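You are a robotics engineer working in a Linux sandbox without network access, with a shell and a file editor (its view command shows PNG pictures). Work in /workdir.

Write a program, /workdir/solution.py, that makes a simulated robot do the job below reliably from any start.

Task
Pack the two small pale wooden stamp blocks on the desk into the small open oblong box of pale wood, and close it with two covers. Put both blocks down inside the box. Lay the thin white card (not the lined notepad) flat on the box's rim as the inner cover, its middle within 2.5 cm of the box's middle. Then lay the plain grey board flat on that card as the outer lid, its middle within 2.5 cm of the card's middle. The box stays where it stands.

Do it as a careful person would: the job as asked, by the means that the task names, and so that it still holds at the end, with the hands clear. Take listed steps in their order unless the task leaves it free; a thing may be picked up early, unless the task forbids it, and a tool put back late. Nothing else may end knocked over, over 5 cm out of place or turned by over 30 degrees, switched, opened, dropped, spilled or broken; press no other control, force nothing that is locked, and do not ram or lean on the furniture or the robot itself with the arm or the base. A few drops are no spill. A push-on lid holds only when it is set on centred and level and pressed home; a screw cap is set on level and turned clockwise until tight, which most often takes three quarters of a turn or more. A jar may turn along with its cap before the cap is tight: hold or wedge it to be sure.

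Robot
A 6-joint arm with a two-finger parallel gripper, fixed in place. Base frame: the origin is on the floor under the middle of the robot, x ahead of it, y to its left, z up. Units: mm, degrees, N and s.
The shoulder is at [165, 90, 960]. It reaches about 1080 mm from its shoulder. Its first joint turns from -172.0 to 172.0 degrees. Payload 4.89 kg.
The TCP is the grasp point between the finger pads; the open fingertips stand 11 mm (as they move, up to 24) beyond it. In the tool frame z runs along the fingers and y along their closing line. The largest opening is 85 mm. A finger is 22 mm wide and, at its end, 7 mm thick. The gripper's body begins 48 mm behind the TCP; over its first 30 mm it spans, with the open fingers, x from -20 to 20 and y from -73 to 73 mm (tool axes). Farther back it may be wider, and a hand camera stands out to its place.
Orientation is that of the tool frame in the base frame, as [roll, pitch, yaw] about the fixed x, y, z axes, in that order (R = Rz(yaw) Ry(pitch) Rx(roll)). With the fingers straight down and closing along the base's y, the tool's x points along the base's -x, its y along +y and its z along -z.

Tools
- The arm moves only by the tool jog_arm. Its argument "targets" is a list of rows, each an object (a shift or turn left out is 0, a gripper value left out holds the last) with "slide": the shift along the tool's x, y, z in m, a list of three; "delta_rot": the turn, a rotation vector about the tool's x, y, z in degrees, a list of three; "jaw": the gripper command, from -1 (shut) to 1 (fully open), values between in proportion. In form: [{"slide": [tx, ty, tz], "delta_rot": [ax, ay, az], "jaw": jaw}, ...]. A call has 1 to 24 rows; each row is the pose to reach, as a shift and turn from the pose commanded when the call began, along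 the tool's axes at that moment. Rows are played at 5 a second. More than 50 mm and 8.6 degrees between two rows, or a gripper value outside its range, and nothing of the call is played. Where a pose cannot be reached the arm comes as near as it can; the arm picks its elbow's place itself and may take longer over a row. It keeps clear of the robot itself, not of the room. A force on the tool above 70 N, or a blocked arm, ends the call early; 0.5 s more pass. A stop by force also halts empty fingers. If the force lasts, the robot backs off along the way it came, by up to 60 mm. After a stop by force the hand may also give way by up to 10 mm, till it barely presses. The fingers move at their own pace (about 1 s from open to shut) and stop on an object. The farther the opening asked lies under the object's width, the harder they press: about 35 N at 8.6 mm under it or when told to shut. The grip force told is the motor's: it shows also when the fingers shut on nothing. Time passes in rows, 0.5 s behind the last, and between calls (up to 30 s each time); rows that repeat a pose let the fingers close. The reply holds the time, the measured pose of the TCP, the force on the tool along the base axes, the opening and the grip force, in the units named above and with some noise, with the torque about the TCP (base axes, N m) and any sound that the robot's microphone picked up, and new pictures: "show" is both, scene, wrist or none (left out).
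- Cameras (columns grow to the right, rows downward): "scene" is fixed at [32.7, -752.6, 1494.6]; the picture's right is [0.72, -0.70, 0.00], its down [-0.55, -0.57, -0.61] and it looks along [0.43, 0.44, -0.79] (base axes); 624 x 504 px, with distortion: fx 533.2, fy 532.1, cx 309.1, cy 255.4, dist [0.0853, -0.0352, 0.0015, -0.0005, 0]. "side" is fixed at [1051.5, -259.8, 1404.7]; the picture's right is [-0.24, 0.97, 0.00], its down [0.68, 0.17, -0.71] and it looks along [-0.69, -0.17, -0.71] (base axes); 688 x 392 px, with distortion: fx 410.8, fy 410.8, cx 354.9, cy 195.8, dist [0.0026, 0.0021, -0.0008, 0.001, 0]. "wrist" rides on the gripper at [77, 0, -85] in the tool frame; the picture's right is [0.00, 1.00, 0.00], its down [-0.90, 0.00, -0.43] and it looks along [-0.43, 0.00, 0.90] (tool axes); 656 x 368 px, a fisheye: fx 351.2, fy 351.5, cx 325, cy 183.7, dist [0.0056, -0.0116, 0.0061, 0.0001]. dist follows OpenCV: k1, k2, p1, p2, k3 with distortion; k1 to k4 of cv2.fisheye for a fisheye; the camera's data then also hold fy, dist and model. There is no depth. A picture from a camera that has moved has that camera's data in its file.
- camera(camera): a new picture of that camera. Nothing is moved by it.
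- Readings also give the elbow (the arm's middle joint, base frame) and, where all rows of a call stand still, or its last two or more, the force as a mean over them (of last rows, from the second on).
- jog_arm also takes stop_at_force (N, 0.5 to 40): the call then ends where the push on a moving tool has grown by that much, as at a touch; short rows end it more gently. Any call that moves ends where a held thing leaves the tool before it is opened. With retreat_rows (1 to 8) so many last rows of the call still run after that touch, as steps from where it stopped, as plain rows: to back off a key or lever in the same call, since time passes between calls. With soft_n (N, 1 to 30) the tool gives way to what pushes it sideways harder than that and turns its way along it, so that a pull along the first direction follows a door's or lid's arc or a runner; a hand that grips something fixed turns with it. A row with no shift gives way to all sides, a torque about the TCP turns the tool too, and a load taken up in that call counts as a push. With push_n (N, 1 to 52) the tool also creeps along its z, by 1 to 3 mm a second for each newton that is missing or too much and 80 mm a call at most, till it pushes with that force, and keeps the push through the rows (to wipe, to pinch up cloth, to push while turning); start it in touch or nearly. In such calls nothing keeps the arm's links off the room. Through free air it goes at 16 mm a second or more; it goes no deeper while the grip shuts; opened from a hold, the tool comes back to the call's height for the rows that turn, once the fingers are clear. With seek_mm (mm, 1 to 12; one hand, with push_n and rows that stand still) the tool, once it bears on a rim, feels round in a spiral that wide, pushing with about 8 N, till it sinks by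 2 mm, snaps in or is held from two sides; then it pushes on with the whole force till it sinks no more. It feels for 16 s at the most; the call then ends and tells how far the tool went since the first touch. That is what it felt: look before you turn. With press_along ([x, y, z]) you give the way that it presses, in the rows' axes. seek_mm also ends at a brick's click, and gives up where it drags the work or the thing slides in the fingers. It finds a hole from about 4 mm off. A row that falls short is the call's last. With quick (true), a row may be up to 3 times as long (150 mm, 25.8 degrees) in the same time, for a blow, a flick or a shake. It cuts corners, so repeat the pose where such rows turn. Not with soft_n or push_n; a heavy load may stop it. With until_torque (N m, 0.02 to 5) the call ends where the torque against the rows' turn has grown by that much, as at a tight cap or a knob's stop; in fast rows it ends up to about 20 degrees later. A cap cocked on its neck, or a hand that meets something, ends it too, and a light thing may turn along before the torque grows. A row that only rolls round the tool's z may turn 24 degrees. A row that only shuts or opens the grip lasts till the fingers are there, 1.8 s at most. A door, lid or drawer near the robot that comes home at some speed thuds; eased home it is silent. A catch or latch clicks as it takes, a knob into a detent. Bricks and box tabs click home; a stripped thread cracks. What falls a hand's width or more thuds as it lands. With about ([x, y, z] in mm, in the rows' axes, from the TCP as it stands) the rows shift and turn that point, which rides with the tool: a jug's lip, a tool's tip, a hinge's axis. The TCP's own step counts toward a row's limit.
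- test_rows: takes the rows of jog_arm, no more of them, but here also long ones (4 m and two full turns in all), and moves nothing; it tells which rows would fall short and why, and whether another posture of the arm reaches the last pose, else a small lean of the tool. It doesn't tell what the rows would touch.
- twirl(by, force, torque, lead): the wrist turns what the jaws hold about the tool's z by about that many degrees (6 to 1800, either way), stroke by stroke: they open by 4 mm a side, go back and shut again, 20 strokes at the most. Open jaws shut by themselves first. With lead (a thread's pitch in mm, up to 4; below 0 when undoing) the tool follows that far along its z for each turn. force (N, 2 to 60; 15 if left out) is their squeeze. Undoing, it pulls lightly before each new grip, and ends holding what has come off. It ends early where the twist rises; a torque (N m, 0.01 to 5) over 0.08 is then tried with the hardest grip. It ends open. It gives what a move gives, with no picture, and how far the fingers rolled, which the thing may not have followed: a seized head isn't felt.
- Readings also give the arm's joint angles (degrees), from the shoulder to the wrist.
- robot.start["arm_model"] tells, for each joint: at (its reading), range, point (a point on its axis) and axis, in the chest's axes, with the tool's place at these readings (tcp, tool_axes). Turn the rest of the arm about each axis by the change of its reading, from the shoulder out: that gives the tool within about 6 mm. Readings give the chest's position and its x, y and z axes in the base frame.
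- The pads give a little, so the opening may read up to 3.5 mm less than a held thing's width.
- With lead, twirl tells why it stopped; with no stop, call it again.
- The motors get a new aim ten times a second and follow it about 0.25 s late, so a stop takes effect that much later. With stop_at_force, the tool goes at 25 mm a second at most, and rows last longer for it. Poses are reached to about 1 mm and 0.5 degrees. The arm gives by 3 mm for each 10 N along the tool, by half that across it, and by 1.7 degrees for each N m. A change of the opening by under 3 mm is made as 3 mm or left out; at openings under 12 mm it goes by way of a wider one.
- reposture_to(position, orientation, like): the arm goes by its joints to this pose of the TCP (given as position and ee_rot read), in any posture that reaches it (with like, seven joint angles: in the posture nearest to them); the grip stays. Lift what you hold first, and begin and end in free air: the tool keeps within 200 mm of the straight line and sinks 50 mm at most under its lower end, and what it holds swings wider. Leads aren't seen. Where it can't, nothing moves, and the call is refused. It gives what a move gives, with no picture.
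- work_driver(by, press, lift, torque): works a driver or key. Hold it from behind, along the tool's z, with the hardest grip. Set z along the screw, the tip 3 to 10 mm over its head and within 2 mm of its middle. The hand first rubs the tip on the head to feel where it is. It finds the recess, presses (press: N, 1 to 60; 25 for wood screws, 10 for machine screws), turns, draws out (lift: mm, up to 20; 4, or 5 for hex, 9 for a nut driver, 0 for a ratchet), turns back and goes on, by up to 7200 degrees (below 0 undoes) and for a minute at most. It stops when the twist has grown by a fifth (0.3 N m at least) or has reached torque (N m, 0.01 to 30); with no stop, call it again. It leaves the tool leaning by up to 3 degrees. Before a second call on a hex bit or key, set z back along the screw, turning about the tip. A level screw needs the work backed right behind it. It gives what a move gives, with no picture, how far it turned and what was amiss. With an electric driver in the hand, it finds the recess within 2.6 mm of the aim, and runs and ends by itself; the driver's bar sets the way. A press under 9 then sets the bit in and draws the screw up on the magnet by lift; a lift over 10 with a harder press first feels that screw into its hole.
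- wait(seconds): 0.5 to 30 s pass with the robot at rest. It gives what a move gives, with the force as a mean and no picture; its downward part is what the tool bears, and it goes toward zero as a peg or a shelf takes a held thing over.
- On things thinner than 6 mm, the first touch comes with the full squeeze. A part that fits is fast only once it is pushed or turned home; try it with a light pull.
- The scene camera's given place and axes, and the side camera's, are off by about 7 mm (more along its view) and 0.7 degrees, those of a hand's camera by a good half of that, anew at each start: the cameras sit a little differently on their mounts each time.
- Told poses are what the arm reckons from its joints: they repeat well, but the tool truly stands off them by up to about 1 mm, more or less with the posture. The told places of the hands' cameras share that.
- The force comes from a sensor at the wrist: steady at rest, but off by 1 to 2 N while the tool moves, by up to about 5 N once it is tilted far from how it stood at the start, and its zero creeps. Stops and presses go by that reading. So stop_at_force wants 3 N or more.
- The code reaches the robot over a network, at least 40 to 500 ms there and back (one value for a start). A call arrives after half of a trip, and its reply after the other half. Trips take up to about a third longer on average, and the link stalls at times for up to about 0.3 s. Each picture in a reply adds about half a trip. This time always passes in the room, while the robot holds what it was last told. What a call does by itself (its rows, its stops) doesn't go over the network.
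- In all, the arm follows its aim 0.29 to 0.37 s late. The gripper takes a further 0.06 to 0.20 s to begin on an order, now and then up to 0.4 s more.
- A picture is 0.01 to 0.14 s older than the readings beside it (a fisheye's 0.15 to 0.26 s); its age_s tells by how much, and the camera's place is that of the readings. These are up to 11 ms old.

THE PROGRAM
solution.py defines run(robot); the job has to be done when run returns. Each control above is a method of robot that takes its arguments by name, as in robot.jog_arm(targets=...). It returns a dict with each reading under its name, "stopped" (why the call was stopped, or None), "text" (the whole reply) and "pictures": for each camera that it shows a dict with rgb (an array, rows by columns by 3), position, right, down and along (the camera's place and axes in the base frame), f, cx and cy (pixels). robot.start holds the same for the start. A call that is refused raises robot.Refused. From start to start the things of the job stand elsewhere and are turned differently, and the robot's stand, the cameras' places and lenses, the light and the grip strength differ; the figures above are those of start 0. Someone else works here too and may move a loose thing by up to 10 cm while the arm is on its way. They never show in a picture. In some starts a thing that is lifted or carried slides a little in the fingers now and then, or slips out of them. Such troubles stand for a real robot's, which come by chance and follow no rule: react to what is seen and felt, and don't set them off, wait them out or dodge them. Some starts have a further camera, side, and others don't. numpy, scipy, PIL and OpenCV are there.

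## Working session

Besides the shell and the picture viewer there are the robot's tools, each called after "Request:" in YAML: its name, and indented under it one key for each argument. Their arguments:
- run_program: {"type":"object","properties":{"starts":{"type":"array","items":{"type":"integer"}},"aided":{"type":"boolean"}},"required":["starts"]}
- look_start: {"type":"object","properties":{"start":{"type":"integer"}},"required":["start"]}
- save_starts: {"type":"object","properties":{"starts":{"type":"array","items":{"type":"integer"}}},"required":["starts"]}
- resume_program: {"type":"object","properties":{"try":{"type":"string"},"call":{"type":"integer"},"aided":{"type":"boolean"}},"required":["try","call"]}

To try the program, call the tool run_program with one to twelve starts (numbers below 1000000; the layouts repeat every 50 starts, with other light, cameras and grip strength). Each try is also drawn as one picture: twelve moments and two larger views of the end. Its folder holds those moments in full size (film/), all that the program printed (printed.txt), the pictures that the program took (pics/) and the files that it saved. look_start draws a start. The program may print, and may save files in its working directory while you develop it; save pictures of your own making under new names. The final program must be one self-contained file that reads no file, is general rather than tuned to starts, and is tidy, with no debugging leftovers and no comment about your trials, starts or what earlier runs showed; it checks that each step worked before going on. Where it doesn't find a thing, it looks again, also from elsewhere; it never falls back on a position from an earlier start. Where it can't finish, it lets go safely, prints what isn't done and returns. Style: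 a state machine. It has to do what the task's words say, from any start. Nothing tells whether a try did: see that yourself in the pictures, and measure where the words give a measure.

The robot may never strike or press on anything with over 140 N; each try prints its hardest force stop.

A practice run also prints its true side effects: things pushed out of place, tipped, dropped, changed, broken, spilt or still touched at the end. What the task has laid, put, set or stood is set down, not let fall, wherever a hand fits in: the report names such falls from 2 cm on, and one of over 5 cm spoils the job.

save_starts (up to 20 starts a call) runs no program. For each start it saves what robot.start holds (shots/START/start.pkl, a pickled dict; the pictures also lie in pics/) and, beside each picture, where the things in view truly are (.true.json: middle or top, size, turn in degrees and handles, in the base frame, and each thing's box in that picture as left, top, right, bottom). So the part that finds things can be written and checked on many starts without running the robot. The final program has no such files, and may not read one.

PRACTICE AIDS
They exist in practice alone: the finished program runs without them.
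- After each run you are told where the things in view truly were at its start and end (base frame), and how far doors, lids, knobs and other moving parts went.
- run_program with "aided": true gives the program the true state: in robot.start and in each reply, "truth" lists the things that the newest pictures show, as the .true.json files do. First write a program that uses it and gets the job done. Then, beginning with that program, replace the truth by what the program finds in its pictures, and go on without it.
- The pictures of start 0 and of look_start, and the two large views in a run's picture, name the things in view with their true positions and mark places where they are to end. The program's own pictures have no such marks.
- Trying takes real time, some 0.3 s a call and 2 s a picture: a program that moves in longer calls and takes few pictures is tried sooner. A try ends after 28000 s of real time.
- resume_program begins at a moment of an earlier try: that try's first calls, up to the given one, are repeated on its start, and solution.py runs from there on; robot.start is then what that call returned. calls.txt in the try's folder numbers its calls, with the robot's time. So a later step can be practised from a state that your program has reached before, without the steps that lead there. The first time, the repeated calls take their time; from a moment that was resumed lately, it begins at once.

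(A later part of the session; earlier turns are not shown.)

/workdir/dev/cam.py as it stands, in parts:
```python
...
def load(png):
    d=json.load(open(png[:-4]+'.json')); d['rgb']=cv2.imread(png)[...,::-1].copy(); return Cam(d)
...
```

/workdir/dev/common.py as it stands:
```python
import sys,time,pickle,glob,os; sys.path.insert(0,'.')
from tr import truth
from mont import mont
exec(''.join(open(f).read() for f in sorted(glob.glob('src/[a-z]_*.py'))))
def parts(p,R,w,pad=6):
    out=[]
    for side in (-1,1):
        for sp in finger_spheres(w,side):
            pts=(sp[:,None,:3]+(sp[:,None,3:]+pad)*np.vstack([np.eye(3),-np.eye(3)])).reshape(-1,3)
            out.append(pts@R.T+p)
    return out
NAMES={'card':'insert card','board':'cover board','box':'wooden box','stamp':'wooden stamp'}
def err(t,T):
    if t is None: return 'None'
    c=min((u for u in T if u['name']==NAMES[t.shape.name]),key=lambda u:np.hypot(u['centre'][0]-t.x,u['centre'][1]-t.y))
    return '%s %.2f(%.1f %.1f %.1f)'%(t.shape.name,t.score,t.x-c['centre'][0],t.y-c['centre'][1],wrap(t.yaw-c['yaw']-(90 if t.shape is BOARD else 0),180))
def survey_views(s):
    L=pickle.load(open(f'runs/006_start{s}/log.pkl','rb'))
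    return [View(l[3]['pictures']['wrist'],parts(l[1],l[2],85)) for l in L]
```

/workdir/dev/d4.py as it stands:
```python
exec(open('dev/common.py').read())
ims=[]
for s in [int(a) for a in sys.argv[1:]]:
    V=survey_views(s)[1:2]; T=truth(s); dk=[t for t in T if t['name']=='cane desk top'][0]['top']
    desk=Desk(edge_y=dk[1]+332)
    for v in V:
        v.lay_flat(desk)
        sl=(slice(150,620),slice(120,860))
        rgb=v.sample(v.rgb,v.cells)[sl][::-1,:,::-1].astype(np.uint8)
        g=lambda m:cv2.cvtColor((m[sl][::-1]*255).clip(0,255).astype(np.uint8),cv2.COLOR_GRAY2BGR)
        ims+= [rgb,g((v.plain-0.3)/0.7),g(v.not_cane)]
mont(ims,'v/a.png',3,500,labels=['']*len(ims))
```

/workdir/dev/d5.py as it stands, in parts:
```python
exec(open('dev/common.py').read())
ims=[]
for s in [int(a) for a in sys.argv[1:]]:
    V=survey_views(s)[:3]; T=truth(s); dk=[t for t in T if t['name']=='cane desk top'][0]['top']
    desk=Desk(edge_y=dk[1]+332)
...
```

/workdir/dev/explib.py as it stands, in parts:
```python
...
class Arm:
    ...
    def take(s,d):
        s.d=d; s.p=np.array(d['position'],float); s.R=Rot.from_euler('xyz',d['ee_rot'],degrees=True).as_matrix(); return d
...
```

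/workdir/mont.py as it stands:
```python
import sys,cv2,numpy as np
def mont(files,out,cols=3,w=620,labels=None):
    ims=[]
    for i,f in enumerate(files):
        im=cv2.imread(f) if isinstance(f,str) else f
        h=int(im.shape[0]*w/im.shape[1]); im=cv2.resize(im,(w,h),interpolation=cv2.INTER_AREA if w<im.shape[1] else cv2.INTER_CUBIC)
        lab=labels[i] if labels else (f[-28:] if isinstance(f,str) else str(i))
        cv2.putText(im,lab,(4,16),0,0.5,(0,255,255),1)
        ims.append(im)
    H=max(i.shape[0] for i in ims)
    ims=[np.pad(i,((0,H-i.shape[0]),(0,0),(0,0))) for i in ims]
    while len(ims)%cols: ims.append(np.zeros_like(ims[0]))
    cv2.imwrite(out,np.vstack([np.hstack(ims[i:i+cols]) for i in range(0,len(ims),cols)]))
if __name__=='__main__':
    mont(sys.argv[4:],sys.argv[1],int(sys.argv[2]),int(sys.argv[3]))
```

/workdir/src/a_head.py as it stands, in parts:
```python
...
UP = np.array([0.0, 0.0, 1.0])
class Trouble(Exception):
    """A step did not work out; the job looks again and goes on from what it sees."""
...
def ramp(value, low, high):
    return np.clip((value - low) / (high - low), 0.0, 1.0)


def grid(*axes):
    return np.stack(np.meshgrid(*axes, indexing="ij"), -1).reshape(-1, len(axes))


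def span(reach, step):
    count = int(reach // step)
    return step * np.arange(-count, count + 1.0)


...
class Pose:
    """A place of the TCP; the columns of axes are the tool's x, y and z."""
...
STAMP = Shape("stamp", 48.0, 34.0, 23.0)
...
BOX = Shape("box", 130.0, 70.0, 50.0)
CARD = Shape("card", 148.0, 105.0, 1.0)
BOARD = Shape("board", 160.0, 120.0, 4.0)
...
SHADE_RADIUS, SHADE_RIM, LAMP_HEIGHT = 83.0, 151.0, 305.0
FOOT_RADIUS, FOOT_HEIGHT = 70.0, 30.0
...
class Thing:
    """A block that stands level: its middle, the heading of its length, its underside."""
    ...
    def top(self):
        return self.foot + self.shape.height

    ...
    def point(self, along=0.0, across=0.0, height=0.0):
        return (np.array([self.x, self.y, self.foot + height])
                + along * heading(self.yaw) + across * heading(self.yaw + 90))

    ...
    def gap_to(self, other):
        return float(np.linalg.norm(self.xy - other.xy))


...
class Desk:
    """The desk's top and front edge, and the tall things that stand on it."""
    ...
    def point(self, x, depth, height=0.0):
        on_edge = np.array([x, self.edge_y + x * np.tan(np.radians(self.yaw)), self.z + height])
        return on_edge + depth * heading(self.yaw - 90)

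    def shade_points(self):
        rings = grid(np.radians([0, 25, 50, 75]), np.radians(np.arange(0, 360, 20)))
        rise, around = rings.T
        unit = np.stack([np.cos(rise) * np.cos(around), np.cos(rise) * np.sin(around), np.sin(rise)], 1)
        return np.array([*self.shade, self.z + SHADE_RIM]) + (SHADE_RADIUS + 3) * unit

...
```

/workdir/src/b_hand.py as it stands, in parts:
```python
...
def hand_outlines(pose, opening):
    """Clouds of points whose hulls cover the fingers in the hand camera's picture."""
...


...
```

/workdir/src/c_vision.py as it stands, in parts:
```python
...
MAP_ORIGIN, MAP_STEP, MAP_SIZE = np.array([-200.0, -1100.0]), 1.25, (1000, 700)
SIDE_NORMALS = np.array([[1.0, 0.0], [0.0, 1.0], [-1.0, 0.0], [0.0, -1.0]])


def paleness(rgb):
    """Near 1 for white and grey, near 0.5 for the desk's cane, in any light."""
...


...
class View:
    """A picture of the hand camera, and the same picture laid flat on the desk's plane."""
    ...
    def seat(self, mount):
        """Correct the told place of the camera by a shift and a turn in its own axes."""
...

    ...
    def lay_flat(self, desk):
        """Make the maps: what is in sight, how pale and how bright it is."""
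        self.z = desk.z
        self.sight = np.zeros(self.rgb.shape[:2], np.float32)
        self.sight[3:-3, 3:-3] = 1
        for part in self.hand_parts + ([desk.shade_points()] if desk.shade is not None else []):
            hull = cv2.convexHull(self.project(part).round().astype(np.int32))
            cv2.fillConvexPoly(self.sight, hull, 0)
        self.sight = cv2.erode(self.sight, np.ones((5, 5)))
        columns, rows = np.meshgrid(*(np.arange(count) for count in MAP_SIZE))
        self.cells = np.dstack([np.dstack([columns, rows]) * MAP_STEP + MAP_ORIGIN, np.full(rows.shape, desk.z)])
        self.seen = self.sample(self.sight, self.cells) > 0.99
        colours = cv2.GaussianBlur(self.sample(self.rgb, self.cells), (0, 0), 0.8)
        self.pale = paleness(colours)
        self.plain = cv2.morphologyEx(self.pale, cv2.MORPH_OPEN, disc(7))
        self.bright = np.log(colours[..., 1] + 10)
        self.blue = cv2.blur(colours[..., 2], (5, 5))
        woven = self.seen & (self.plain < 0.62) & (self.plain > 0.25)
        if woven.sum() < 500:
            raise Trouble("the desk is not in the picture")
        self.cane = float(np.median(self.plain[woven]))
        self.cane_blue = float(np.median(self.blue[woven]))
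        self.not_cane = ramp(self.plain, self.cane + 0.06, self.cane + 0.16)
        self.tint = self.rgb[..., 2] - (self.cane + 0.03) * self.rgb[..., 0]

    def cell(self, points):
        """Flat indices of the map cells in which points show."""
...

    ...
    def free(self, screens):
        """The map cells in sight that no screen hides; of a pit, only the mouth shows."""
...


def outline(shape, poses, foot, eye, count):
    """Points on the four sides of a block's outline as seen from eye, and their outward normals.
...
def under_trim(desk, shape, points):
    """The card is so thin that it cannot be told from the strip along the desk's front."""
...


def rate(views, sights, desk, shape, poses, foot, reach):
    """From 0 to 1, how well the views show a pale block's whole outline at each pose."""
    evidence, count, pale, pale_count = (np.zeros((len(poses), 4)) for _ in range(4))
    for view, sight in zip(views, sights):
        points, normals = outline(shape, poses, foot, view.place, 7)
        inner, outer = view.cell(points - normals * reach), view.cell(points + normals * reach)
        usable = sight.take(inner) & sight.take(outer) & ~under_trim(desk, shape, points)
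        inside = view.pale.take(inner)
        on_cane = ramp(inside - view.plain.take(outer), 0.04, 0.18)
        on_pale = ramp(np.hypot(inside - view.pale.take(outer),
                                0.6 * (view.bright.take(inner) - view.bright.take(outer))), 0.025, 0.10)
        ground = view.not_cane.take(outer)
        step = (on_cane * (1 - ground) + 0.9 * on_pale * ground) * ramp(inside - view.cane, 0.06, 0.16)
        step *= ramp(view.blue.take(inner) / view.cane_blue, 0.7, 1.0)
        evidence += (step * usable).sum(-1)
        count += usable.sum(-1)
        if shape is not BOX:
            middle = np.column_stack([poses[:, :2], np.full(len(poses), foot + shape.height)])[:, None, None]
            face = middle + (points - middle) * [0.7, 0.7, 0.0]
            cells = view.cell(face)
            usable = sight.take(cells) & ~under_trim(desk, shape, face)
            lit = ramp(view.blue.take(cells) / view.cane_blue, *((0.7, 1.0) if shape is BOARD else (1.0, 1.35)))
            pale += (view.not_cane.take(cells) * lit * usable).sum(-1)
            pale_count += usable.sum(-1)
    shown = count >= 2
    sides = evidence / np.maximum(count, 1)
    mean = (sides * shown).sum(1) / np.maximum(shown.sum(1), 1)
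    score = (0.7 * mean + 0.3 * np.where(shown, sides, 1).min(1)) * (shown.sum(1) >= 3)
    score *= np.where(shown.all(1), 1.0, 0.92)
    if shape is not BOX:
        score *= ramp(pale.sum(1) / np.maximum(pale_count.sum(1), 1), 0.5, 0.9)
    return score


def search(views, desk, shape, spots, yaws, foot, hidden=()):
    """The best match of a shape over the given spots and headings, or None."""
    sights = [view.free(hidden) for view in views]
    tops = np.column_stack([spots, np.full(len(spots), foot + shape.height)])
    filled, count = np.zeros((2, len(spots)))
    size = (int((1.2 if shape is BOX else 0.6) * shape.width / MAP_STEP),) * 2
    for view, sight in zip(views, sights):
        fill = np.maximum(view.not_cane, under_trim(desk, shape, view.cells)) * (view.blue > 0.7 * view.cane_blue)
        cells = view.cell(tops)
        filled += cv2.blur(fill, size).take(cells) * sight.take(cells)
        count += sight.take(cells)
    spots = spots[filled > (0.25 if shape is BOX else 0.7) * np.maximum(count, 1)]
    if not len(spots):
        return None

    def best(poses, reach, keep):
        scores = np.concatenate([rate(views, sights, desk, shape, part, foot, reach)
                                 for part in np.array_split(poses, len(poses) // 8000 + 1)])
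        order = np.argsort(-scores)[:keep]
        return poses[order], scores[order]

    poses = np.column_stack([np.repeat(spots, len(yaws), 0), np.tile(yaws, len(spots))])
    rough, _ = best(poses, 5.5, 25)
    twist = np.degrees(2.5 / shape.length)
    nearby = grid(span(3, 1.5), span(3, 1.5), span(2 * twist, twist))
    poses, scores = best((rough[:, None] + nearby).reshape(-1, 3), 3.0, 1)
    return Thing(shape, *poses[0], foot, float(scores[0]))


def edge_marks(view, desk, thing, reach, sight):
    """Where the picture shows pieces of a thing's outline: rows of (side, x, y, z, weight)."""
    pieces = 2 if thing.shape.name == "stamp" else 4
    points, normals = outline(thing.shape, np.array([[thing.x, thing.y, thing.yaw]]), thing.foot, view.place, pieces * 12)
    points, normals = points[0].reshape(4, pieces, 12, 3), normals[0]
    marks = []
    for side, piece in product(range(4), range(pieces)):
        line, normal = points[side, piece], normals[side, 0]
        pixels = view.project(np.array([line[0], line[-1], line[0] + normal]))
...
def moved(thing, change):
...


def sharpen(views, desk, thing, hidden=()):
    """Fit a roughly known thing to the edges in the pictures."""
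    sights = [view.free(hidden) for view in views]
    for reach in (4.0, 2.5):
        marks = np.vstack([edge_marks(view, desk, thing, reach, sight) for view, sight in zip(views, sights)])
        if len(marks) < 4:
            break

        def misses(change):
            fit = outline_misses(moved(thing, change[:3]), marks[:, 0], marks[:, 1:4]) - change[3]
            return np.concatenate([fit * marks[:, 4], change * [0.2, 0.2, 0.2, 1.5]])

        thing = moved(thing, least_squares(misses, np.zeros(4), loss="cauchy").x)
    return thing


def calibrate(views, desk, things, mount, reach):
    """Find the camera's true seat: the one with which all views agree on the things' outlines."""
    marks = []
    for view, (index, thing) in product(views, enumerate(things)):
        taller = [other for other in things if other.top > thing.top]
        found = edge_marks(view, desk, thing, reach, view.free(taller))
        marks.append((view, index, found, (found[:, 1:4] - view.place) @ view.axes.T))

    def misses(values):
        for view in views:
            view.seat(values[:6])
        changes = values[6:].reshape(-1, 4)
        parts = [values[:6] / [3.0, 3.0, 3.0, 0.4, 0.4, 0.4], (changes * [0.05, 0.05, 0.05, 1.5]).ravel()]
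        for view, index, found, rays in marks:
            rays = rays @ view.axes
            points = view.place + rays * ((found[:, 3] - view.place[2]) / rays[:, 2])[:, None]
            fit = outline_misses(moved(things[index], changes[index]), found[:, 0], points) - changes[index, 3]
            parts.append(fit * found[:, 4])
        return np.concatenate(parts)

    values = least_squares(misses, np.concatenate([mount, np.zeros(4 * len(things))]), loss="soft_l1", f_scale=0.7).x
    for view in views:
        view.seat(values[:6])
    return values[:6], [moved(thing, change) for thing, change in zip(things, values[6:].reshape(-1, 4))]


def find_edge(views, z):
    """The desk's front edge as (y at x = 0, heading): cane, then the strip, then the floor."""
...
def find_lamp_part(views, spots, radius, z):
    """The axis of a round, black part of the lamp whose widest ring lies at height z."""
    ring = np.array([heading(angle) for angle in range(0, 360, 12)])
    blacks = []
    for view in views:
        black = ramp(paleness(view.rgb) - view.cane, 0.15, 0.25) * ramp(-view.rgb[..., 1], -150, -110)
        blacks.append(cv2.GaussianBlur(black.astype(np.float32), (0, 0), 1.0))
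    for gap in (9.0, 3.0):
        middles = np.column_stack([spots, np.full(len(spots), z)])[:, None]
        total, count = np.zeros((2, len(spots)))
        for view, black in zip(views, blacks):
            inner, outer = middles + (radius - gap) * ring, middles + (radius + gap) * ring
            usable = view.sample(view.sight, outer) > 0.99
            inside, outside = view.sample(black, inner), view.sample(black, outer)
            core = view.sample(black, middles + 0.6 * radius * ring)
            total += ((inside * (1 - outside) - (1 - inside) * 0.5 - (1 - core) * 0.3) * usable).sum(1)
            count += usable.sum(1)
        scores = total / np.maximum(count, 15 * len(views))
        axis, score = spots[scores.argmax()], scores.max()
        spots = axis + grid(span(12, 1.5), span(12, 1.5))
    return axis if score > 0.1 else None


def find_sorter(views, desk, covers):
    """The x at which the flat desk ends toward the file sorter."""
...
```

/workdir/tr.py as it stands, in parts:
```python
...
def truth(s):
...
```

View /workdir/v/a.png

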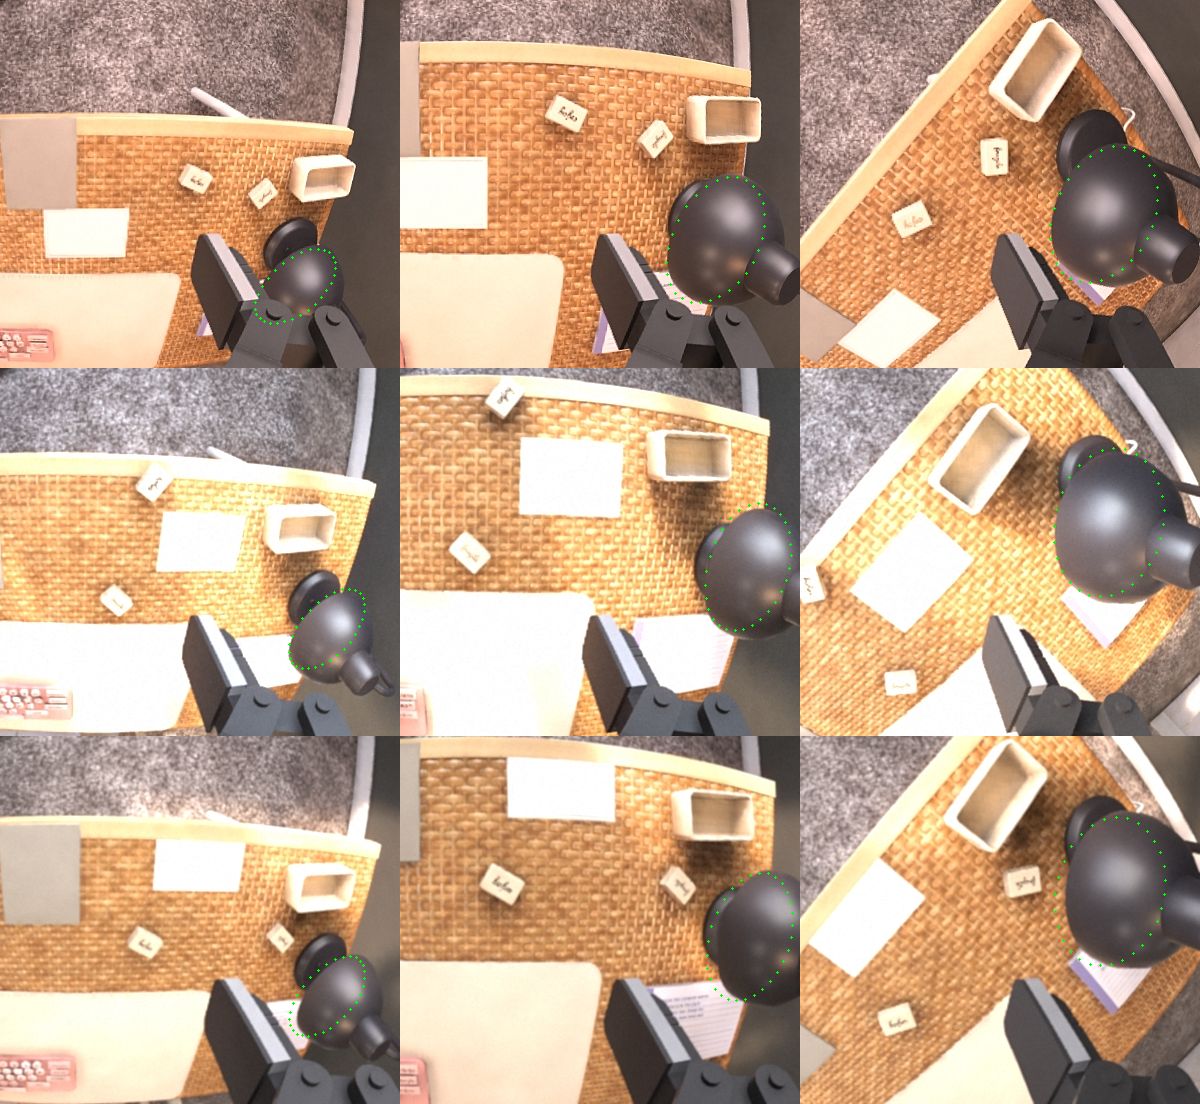

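```bash
cd /workdir; python3 - <<'E'
c=open('src/c_vision.py').read()
c=c.replace("black = ramp(paleness(view.rgb) - view.cane, 0.15, 0.25) * ramp(-view.rgb[..., 1], -150, -110)","black = ramp(paleness(view.rgb) - view.cane, 0.15, 0.25) * ramp(-view.rgb[..., 1] / view.cane_green, -1.05, -0.85)")
c=c.replace('''        self.cane_blue = float(np.median(self.blue[woven]))
''','''        _, self.cane_green, self.cane_blue = np.median(colours[woven], 0)
''')
c=c.replace("- (1 - inside) * 0.5 - (1 - core) * 0.3)","- (1 - inside) * 0.4 - (1 - core) * 0.2)")
c=c.replace("    return axis if score > 0.1 else None","    print('lamp',round(score,2),end=' ')\n    return axis if score > 0.1 else None")
c=c.replace("step = (on_cane * (1 - ground) + 0.9 * on_pale * ground)","step = (on_cane * (1 - ground) + 0.7 * on_pale * ground)")
open('src/c_vision.py','w').write(c)
E
(python3 dev/p1.py 13 26 28 4 > v/o1.txt 2>&1 &  python3 dev/p1.py 39 22 3 20 > v/o2.txt 2>&1; wait); cat v/o1.txt v/o2.txt
```

```text
lamp 0.06 Traceback (most recent call last):
  File "/workdir/dev/p1.py", line 15, in <module>
    desk.foot=find_lamp_part(S,desk.shade+grid(span(130,8),span(130,8)),FOOT_RADIUS,desk.z+FOOT_HEIGHT/2)
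                               ~~~~~~~~~~^~~~~~~~~~~~~~~~~~~~~~~~~~~~~~
TypeError: unsupported operand type(s) for +: 'NoneType' and 'float'
lamp 0.19 lamp 0.26 39 edge 2.1 0.28 sh [-8.9  2.9] ft [-15.9   6.4] so -114.0 box 0.60(-293.2 -70.2 -5.0) card 0.42(-289.6 100.0 -89.0) board 0.80(-6.6 2.0 0.0)
lamp 0.23 lamp 0.24 39 edge -0.2 1.48 sh [1.1 3.7] ft [0.6 5.7] so -114.0 box 0.61(-1.9 2.9 1.0) card 0.79(-1.7 -4.0 0.0) board 0.78(-5.0 -10.0 0.9)
     stamp 0.68(-0.4 0.1 0.0) stamp 0.67(-2.4 -2.4 5.0) stamp 0.64(-446.4 -307.0 50.0) [-12.2   3.   -8.6   0.3  -1.8   0.8] t 16
lamp 0.27 lamp 0.41 22 edge 5.4 0.02 sh [4.6 0.5] ft [0.6 6. ] so -116.0 box 0.76(3.1 2.0 -0.1) card 0.73(0.5 1.5 0.0) board 0.84(-4.5 3.4 0.0)
lamp 0.29 lamp 0.33 22 edge 0.8 -0.07 sh [ 0.7 -1. ] ft [-4.8  1.5] so -108.0 box 0.85(1.3 1.6 -1.2) card 0.81(-1.1 -1.8 0.0) board 0.94(-0.1 2.1 0.0)
     stamp 0.92(-1.1 1.3 -4.0) stamp 0.63(-520.6 -60.8 80.0) stamp 0.60(-390.6 -57.4 35.0) [ 2.2 -0.2 11.4  0.   0.1 -0.1] t 17
lamp 0.12 lamp 0.1 3 edge 9.3 0.22 sh [ 97. 129.] ft [10. 15.] so -116.0 box 0.71(14.3 10.2 1.0) card 0.74(3.7 3.2 0.0) board 0.76(-1.1 5.2 0.0)
lamp 0.23 lamp 0.34 3 edge 0.2 0.11 sh [ 2.4 -0.7] ft [-3.1  2.8] so -108.0 box 0.76(2.2 1.8 -0.1) card 0.87(0.6 -1.6 0.0) board 0.83(0.2 -3.6 0.0)
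     stamp 1.00(0.4 -0.8 0.0) stamp 0.95(2.4 1.7 4.0) stamp 0.61(-333.5 -321.4 -12.0) [-1.4  1.3 15.6  0.2 -0.  -0.1] t 17
lamp 0.25 lamp 0.29 20 edge 6.2 0.10 sh [-4.6  5.1] ft [-13.1  10.6] so -110.0 box 0.80(-3.8 7.6 -0.1) card 0.90(-4.9 4.2 1.0) board 0.96(-2.7 6.6 0.9)
lamp 0.17 lamp 0.31 20 edge 2.3 0.17 sh [2.7 1.5] ft [-2.8  3.5] so -106.0 box 0.84(2.3 2.5 -1.2) card 0.91(1.2 -1.1 0.0) board 0.96(2.0 2.3 0.9)
     stamp 0.99(0.7 1.2 -2.0) stamp 0.88(0.6 2.8 2.0) stamp 0.62(41.4 -253.7 73.0) [ 5.2  3.4 -0.1  0.2  0.   0.1] t 14
```

```bash
cd /workdir; python3 dev/d4.py 39 13 26 4
```

```text
(no output)
```

View /workdir/v/a.png

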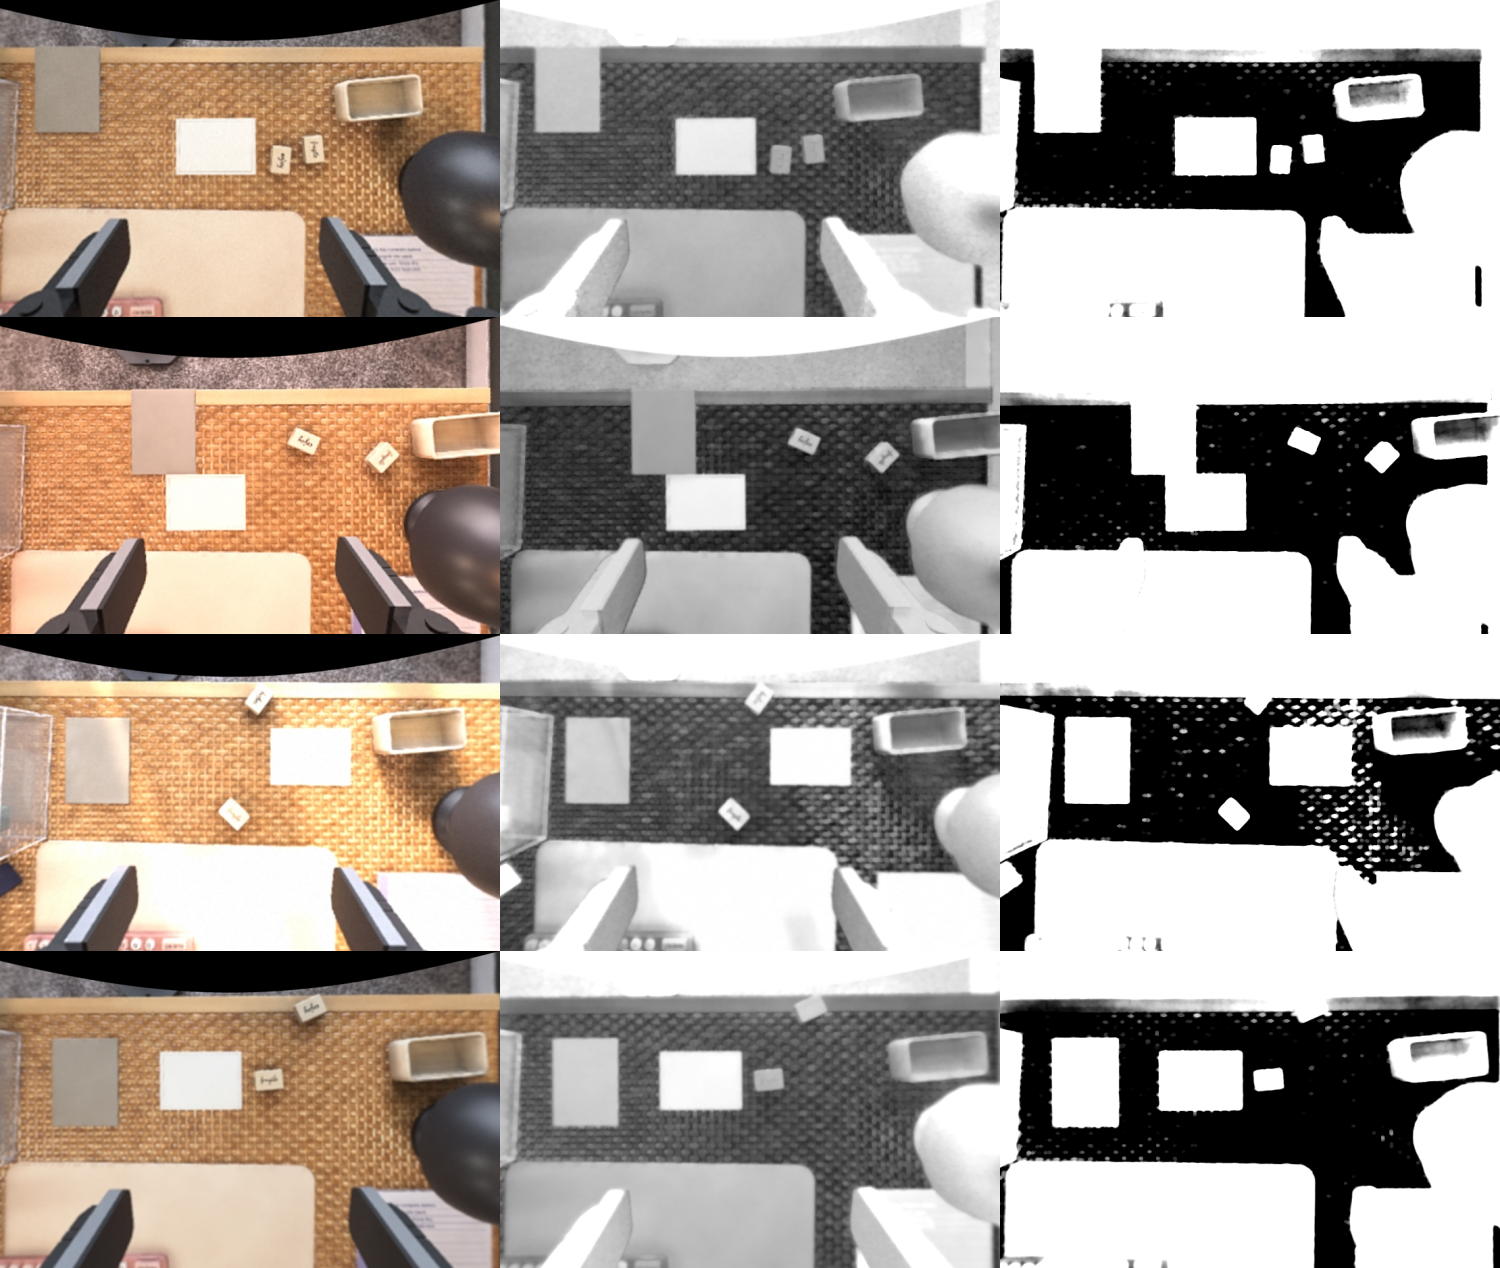

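```bash
cd /workdir; cat > dev/d6.py <<'E'
exec(open('dev/common.py').read())
np.set_printoptions(precision=2,suppress=True,linewidth=200)
for s in [int(a) for a in sys.argv[1:]]:
    V=survey_views(s)[:4]; T=truth(s); dk=[t for t in T if t['name']=='cane desk top'][0]['top']
    desk=Desk(edge_y=dk[1]+332,shade=np.array([dk[0]+586,dk[1]+101.]))
    b=[t for t in T if t['name']=='wooden box'][0]['centre']
    for v in V:
        v.lay_flat(desk)
        t=search([v],desk,BOX,b[:2]+grid(span(24,6),span(24,6)),np.arange(0,180,6.),desk.z)
        print(s,err(t,T),'cane',round(v.cane,2))
        if t is None: continue
        P,N=outline(BOX,np.array([[t.x,t.y,t.yaw]]),735,v.place,7)
        for side in range(4):
            print('   ',np.array([v.pale.take(v.cell(P[0,side]+N[0,side]*d)).mean() for d in range(-9,8,2)]),np.array([v.bright.take(v.cell(P[0,side]+N[0,side]*d)).mean() for d in range(-9,8,2)]))
E
python3 dev/d6.py 39
```

```text
39 box 0.57(-12.0 3.0 -1.2) cane 0.51
    [0.76 0.76 0.73 0.65 0.57 0.53 0.51 0.49 0.48] [5.26 5.29 5.22 5.02 4.88 4.86 4.84 4.79 4.76]
    [0.93 0.92 0.89 0.85 0.74 0.63 0.58 0.56 0.56] [5.48 5.48 5.43 5.34 5.03 4.83 4.76 4.78 4.78]
    [0.71 0.69 0.66 0.62 0.57 0.52 0.51 0.52 0.54] [5.09 5.04 4.98 4.88 4.82 4.76 4.78 4.86 4.96]
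    [0.87 0.87 0.83 0.78 0.67 0.52 0.47 0.47 0.47] [5.37 5.39 5.32 5.18 4.88 4.51 4.42 4.44 4.45]
39 box 0.68(-10.5 1.5 -1.2) cane 0.51
    [0.77 0.78 0.76 0.68 0.56 0.51 0.5  0.51 0.52] [5.34 5.41 5.36 5.19 4.96 4.9  4.93 4.97 4.98]
    [0.66 0.71 0.79 0.83 0.76 0.6  0.53 0.52 0.51] [5.02 5.16 5.35 5.42 5.18 4.86 4.81 4.83 4.88]
    [0.69 0.68 0.66 0.63 0.59 0.55 0.51 0.5  0.51] [5.11 5.06 5.01 4.94 4.84 4.78 4.71 4.73 4.8 ]
    [0.81 0.84 0.87 0.83 0.75 0.62 0.52 0.51 0.51] [5.07 5.16 5.32 5.37 5.16 4.76 4.45 4.44 4.49]
39 box 1.00(-4.5 7.5 1.0) cane 0.52
    [0.73 0.74 0.78 0.8  0.74 0.6  0.53 0.53 0.52] [5.03 5.11 5.27 5.37 5.14 4.75 4.65 4.7  4.72]
    [0.96 0.96 0.93 0.87 0.71 0.58 0.56 0.55 0.55] [5.52 5.52 5.49 5.34 4.97 4.75 4.74 4.77 4.8 ]
    [0.73 0.79 0.82 0.78 0.66 0.56 0.54 0.52 0.5 ] [4.59 5.   5.35 5.33 5.07 4.91 4.86 4.82 4.78]
    [0.85 0.87 0.88 0.86 0.78 0.64 0.5  0.48 0.49] [5.24 5.33 5.41 5.41 5.23 4.86 4.45 4.41 4.43]
39 None cane 0.51
```

```bash
cd /workdir; python3 - <<'E'
c=open('src/c_vision.py').read()
c=c.replace("    print('lamp',round(score,2),end=' ')\n","")
old=c[c.index('def rate('):c.index('def search(')]
c=c.replace(old,'''def rate(views, sights, desk, shape, poses, foot, reach):
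    """From 0 to 1, how well the views show a pale block's whole outline, and its face, at each pose."""
    evidence, count, face, face_count = np.zeros((4, len(poses), 4))
    middle = np.column_stack([poses[:, :2], np.full(len(poses), foot + shape.height)])[:, None, None]
    for view, sight in zip(views, sights):
        points, normals = outline(shape, poses, foot, view.place, 7)
        up_the_wall = (middle - points) * 0.3 * UP
        inner, outer = view.cell(points - normals * reach + up_the_wall), view.cell(points + normals * reach)
        usable = sight.take(inner) & sight.take(outer) & ~under_trim(desk, shape, points)
        inside = view.pale.take(inner)
        on_cane = ramp(inside - view.plain.take(outer), 0.04, 0.16)
        on_pale = ramp(np.hypot(inside - view.pale.take(outer),
                                0.6 * (view.bright.take(inner) - view.bright.take(outer))), 0.025, 0.10)
        ground = view.not_cane.take(outer)
        step = (on_cane * (1 - ground) + 0.8 * on_pale * ground) * ramp(inside - view.cane, 0.05, 0.14)
        evidence += (step * ramp(view.blue.take(inner) / view.cane_blue, 0.6, 0.9) * usable).sum(-1)
        count += usable.sum(-1)
        spots = middle + (points - middle) * [0.7, 0.7, 0.0]
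        cells = view.cell(spots)
        usable = sight.take(cells) & ~under_trim(desk, shape, spots)
        if shape is BOX:
            hollow = np.median(view.bright.take(inner), (1, 2)) - view.bright.take(cells).min((1, 2))
            fits = ramp(hollow, 0.0, 0.15)[:, None, None]
        else:
            lit = (0.7, 1.0) if shape is BOARD else (0.9, 1.25)
            fits = view.not_cane.take(cells) * ramp(view.blue.take(cells) / view.cane_blue, *lit)
        face += (fits * usable).sum(-1)
        face_count += usable.sum(-1)
    shown = count >= 2
    sides = evidence / np.maximum(count, 1)
    mean = (sides * shown).sum(1) / np.maximum(shown.sum(1), 1)
    score = (0.75 * mean + 0.25 * np.where(shown, sides, 1).min(1)) * np.array([0, 0, 0, 0.92, 1])[shown.sum(1)]
    return score * ramp(face.sum(1) / np.maximum(face_count.sum(1), 1), 0.5, 0.9)


''')
old=c[c.index('def search('):c.index('def edge_marks(')]
c=c.replace(old,'''def search(views, desk, shape, spots, foot, screens=(), yaw=0.0, twist=90.0):
    """The best match of a shape at the given spots, turned from yaw by twist at most; None if it is poor."""
    sights = [view.free(screens) for view in views]
    tops = np.column_stack([spots, np.full(len(spots), foot + shape.height)])
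    filled, count = np.zeros((2, len(spots)))
    size = (int((1.2 if shape is BOX else 0.6) * shape.width / MAP_STEP),) * 2
    for view, sight in zip(views, sights):
        fill = np.maximum(view.not_cane, under_trim(desk, shape, view.cells)) * (view.blue > 0.7 * view.cane_blue)
        cells = view.cell(tops)
        filled += cv2.blur(fill, size).take(cells) * sight.take(cells)
        count += sight.take(cells)
    spots = spots[filled > (0.25 if shape is BOX else 0.7) * np.maximum(count, 1)]
    if not len(spots):
        return None

    def best(poses, reach, keep):
        scores = np.concatenate([rate(views, sights, desk, shape, part, foot, reach)
                                 for part in np.array_split(poses, len(poses) // 8000 + 1)])
        order = np.argsort(-scores)[:keep]
        return poses[order], scores[order]

    step = np.degrees(2.5 / shape.length)
    yaws = yaw + span(twist, 5 * step)
    rough, _ = best(np.column_stack([np.repeat(spots, len(yaws), 0), np.tile(yaws, len(spots))]), 5.5, 25)
    poses, scores = best((rough[:, None] + grid(span(3, 1.5), span(3, 1.5), step * np.arange(-2, 3))).reshape(-1, 3), 3.0, 1)
    return Thing(shape, *poses[0], foot, float(scores[0])) if scores[0] > POOR_MATCH else None


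def search_near(views, desk, thing, reach, screens=(), twist=90.0):
    spots = thing.xy + grid(span(reach, 5.0), span(reach, 5.0))
    return search(views, desk, thing.shape, spots, thing.foot, screens, thing.yaw, twist)


''')
c=c.replace("SIDE_NORMALS = np.array([[1.0, 0.0], [0.0, 1.0], [-1.0, 0.0], [0.0, -1.0]])\n","SIDE_NORMALS = np.array([[1.0, 0.0], [0.0, 1.0], [-1.0, 0.0], [0.0, -1.0]])\nPOOR_MATCH, GOOD_MATCH = 0.5, 0.75\n")
c=c.replace('''def sharpen(views, desk, thing, hidden=()):''','''def sharpen(views, desk, thing, screens=()):''').replace("sights = [view.free(hidden) for view in views]","sights = [view.free(screens) for view in views]")
old=c[c.index('def calibrate('):c.index('    def misses(values):')]
c=c.replace(old,'''def calibrate(views, desk, things, mount):
    """Find the camera's true seat: the one with which all views agree on the things' outlines."""
    marks = []
    for view, (index, thing) in product(views, enumerate(things)):
        taller = [other for other in things if other.top > thing.top]
        match = search_near([view], desk, thing, 25.0, taller, twist=6.0)
        if match:
            found = edge_marks(view, desk, sharpen([view], desk, match, taller), 2.5, view.free(taller))
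            marks.append((view, index, found, (found[:, 1:4] - view.place) @ view.axes.T))

''')
c=c.replace('''    for view in views:
        view.seat(values[:6])
    return values[:6], [moved(thing, change) for thing, change in zip(things, values[6:].reshape(-1, 4))]''','''    return values[:6], [moved(thing, change) for thing, change in zip(things, values[6:].reshape(-1, 4))]''')
c=c.replace("values[:6] / [3.0, 3.0, 3.0, 0.4, 0.4, 0.4]","values[:6] / [3.0, 3.0, 6.0, 0.4, 0.4, 0.4]")
open('src/c_vision.py','w').write(c)
a=open('src/a_head.py').read()
a=a.replace('''    def shade_points(self):''','''    def area(self, xs, depths, step):
        """Spots (x, y) spread over a part of the top."""
        return np.array([self.point(x, depth)[:2] for x, depth in grid(np.arange(*xs, step), np.arange(*depths, step))])

    def shade_points(self):''')
open('src/a_head.py','w').write(a)
E
cat > src/d_scene.py <<'E'


class Scene:
    """What is known of the desk and of the things of the job."""

    def __init__(self):
        self.desk = Desk()
        self.mount = np.zeros(6)    # the hand camera's true seat
        self.box = None
        self.lying, self.laid = {}, {}      # the covers on the desk and on the box, by shape
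        self.loose, self.packed = [], []    # the stamps on the desk and in the box

    def things(self, *but):
        known = [self.box, *self.lying.values(), *self.laid.values(), *self.loose, *self.packed]
        return [thing for thing in known if thing is not None and thing not in but]

    def prepare(self, views):
        for view in views:
            view.seat(self.mount)
            view.lay_flat(self.desk)
        return views

    def read_edge(self, views):
        edge = find_edge(views, self.desk.z)
        if edge is None:
            raise Trouble("the desk's front edge is not to be seen")
        self.desk.edge_y, self.desk.yaw = edge

    def read_desk(self, views):
        """Find the camera's seat, the desk's edge and the tall things from the overview."""
        desk = self.desk
        self.read_edge(self.prepare(views)[:1])
        large = self.pick_out(views[:1], [BOX, CARD, BOARD])
        self.mount, large = calibrate(views, desk, list(large.values()), self.mount)
        self.read_edge(self.prepare(views))
        shade = find_lamp_part(views, desk.area((250, 950), (100, 500), 8), SHADE_RADIUS, desk.z + SHADE_RIM)
        if shade is None:
            raise Trouble("the lamp is not to be seen")
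        desk.shade = shade
        around = shade + grid(span(130, 8), span(130, 8))
        foot = find_lamp_part(self.prepare(views), around, FOOT_RADIUS, desk.z + FOOT_HEIGHT / 2)
        desk.foot = shade if foot is None else foot
        desk.sorter_x = find_sorter(views, desk, large)

    def pick_out(self, views, shapes, screens=()):
        """Large things anywhere on the desk, by shape; the best match is taken first."""
        spots, found = self.desk.area((-100, 950), (0, 330), 6), {}
        matches = [search(views, self.desk, shape, spots, self.desk.z, screens) for shape in shapes]
        for match in sorted(filter(None, matches), key=lambda thing: -thing.score):
            if any(match.gap_to(other) < 70 for other in found.values()):
                match = search(views, self.desk, match.shape, spots, self.desk.z, [*screens, *found.values()])
            if match:
                found[match.shape] = match
        return found

    def read_stamps(self, views, screens):
        """The likeliest places of the stamps that are not in the box yet."""
        spots, found = self.desk.area((self.desk.sorter_x + 15, 950), (0, 520), 5), []
        for _ in range(2 - len(self.packed)):
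            found += filter(None, [search(views, self.desk, STAMP, spots, self.desk.z, [*screens, *found])])
        return found
E
cat > dev/p1.py <<'E'
exec(open('dev/common.py').read())
np.set_printoptions(precision=1,suppress=True)
for s in [int(a) for a in sys.argv[1:]]:
    t0=time.time()
    L=pickle.load(open(f'runs/006_start{s}/log.pkl','rb')); T=truth(s); dk=[t for t in T if t['name']=='cane desk top'][0]['top']
    V=[View(l[3]['pictures']['wrist'],hand_outlines(Pose(l[1],l[2]),85)) for l in L]
    V=[V[1],V[0],V[2],V[3]]
    S=Scene(); S.read_desk(V); desk=S.desk; t1=time.time()
    th=list(S.pick_out(V,[BOX,CARD,BOARD]).values()); st=S.read_stamps(V,[t for t in th if t.shape is BOX])
    print(s,'edge %.1f %.2f'%(desk.edge_y+400*np.tan(np.radians(desk.yaw))-dk[1]-332,desk.yaw),'sh',desk.shade-[dk[0]+586,dk[1]+101],'ft',desk.foot-[dk[0]+665,dk[1]+75],'so',desk.sorter_x-dk[0],S.mount,'t %.0f %.0f'%(t1-t0,time.time()-t1))
    print('    ',*[err(sharpen(V,desk,t),T) for t in th+st])
E
(python3 dev/p1.py 3 4 5 8 10 13 > v/o1.txt 2>&1 &  python3 dev/p1.py 18 20 22 26 28 39 > v/o2.txt 2>&1; wait); cat v/o1.txt v/o2.txt
```

```text
3 edge 0.2 0.18 sh [2.7 1.3] ft [-2.8  3.3] so -108.0 [-1.7  0.5 15.9  0.2 -0.1 -0.1] t 6 16
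     box 0.95(0.2 2.2 0.5) board 0.90(-0.1 -1.2 0.3) card 0.87(-0.4 -0.4 0.5) stamp 1.00(0.8 1.7 -0.5) stamp 1.00(0.2 0.2 0.6)
4 edge 1.5 0.15 sh [ 1.1 -1.3] ft [-4.4  2.2] so -110.0 [-2.3 -2.8  8.3  0.2  0.4 -0.3] t 5 14
     board 0.99(-1.2 -0.2 0.0) box 0.97(-0.1 0.4 0.2) card 0.91(-1.1 -0.5 -0.0) stamp 0.99(-0.9 -0.2 0.4) stamp 0.87(-1.2 0.3 0.3)
5 edge 0.1 0.05 sh [0.2 0.3] ft [-5.3  2.3] so -108.0 [ 1.  -0.1 -1.4  0.2  0.2 -0. ] t 6 15
     board 0.97(0.3 -0.6 -0.0) box 0.92(0.8 0.3 -0.1) card 0.85(0.4 -0.9 -0.3) stamp 0.98(0.5 -0.4 -0.1) stamp 0.90(0.6 -0.1 1.1)
8 edge 2.4 -0.01 sh [1.  0.4] ft [-6.   2.4] so -110.0 [-1.4 -0.5  1.8  0.1  0.1 -0.1] t 5 14
     box 0.97(-2.1 0.9 0.1) board 0.90(-1.6 1.5 -0.2) card 0.89(-1.7 0.9 -0.1) stamp 1.00(-1.7 1.2 0.5) stamp 0.99(-1.5 1.0 0.7)
10 edge 2.4 0.18 sh [5.2 0.2] ft [-4.8  3.7] so -106.0 [ 4.6  2.4  1.3  0.3 -0.   0.1] t 5 14
     box 0.99(1.4 1.4 0.2) board 0.88(0.2 0.7 -0.0) card 0.86(1.0 0.6 0.0) stamp 0.99(1.7 1.0 -0.1) stamp 0.99(1.1 0.7 0.2)
13 edge 2.1 0.20 sh [2.8 1.6] ft [-4.2  3.6] so -110.0 [-3.5 -0.7 -5.   0.5  0.1 -0.3] t 6 14
     card 0.95(-0.5 0.1 0.2) box 0.90(-0.4 1.9 0.0) board 0.87(-0.9 1.1 -0.1) stamp 1.00(-0.8 1.5 0.4) stamp 1.00(-0.6 2.0 -0.3)
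18 edge 2.4 0.08 sh [-0.7  0.8] ft [-4.7  4.8] so -108.0 [-1.2 -0.7 -3.9 -0.5 -0.1  0.1] t 5 14
     box 0.99(-1.0 1.8 0.0) board 0.96(-0.9 1.8 0.0) card 0.86(-0.8 1.0 0.0) stamp 0.99(-0.8 2.0 0.9) stamp 0.72(-285.5 -224.8 -81.6)
20 edge 2.3 0.19 sh [3.8 1.1] ft [-3.2  5.1] so -106.0 [ 5.4  3.9 -0.1  0.1  0.   0.1] t 5 12
     board 0.99(0.9 1.2 0.2) box 0.98(0.6 1.3 -0.1) card 0.91(0.6 0.7 0.1) stamp 1.00(0.9 1.2 1.7) stamp 0.91(0.8 1.0 0.3)
Traceback (most recent call last):
  File "/workdir/dev/p1.py", line 8, in <module>
    S=Scene(); S.read_desk(V); desk=S.desk; t1=time.time()
               ~~~~~~~~~~~^^^
  File "<string>", line 715, in read_desk
  File "<string>", line 709, in read_edge
Trouble: the desk's front edge is not to be seen
```

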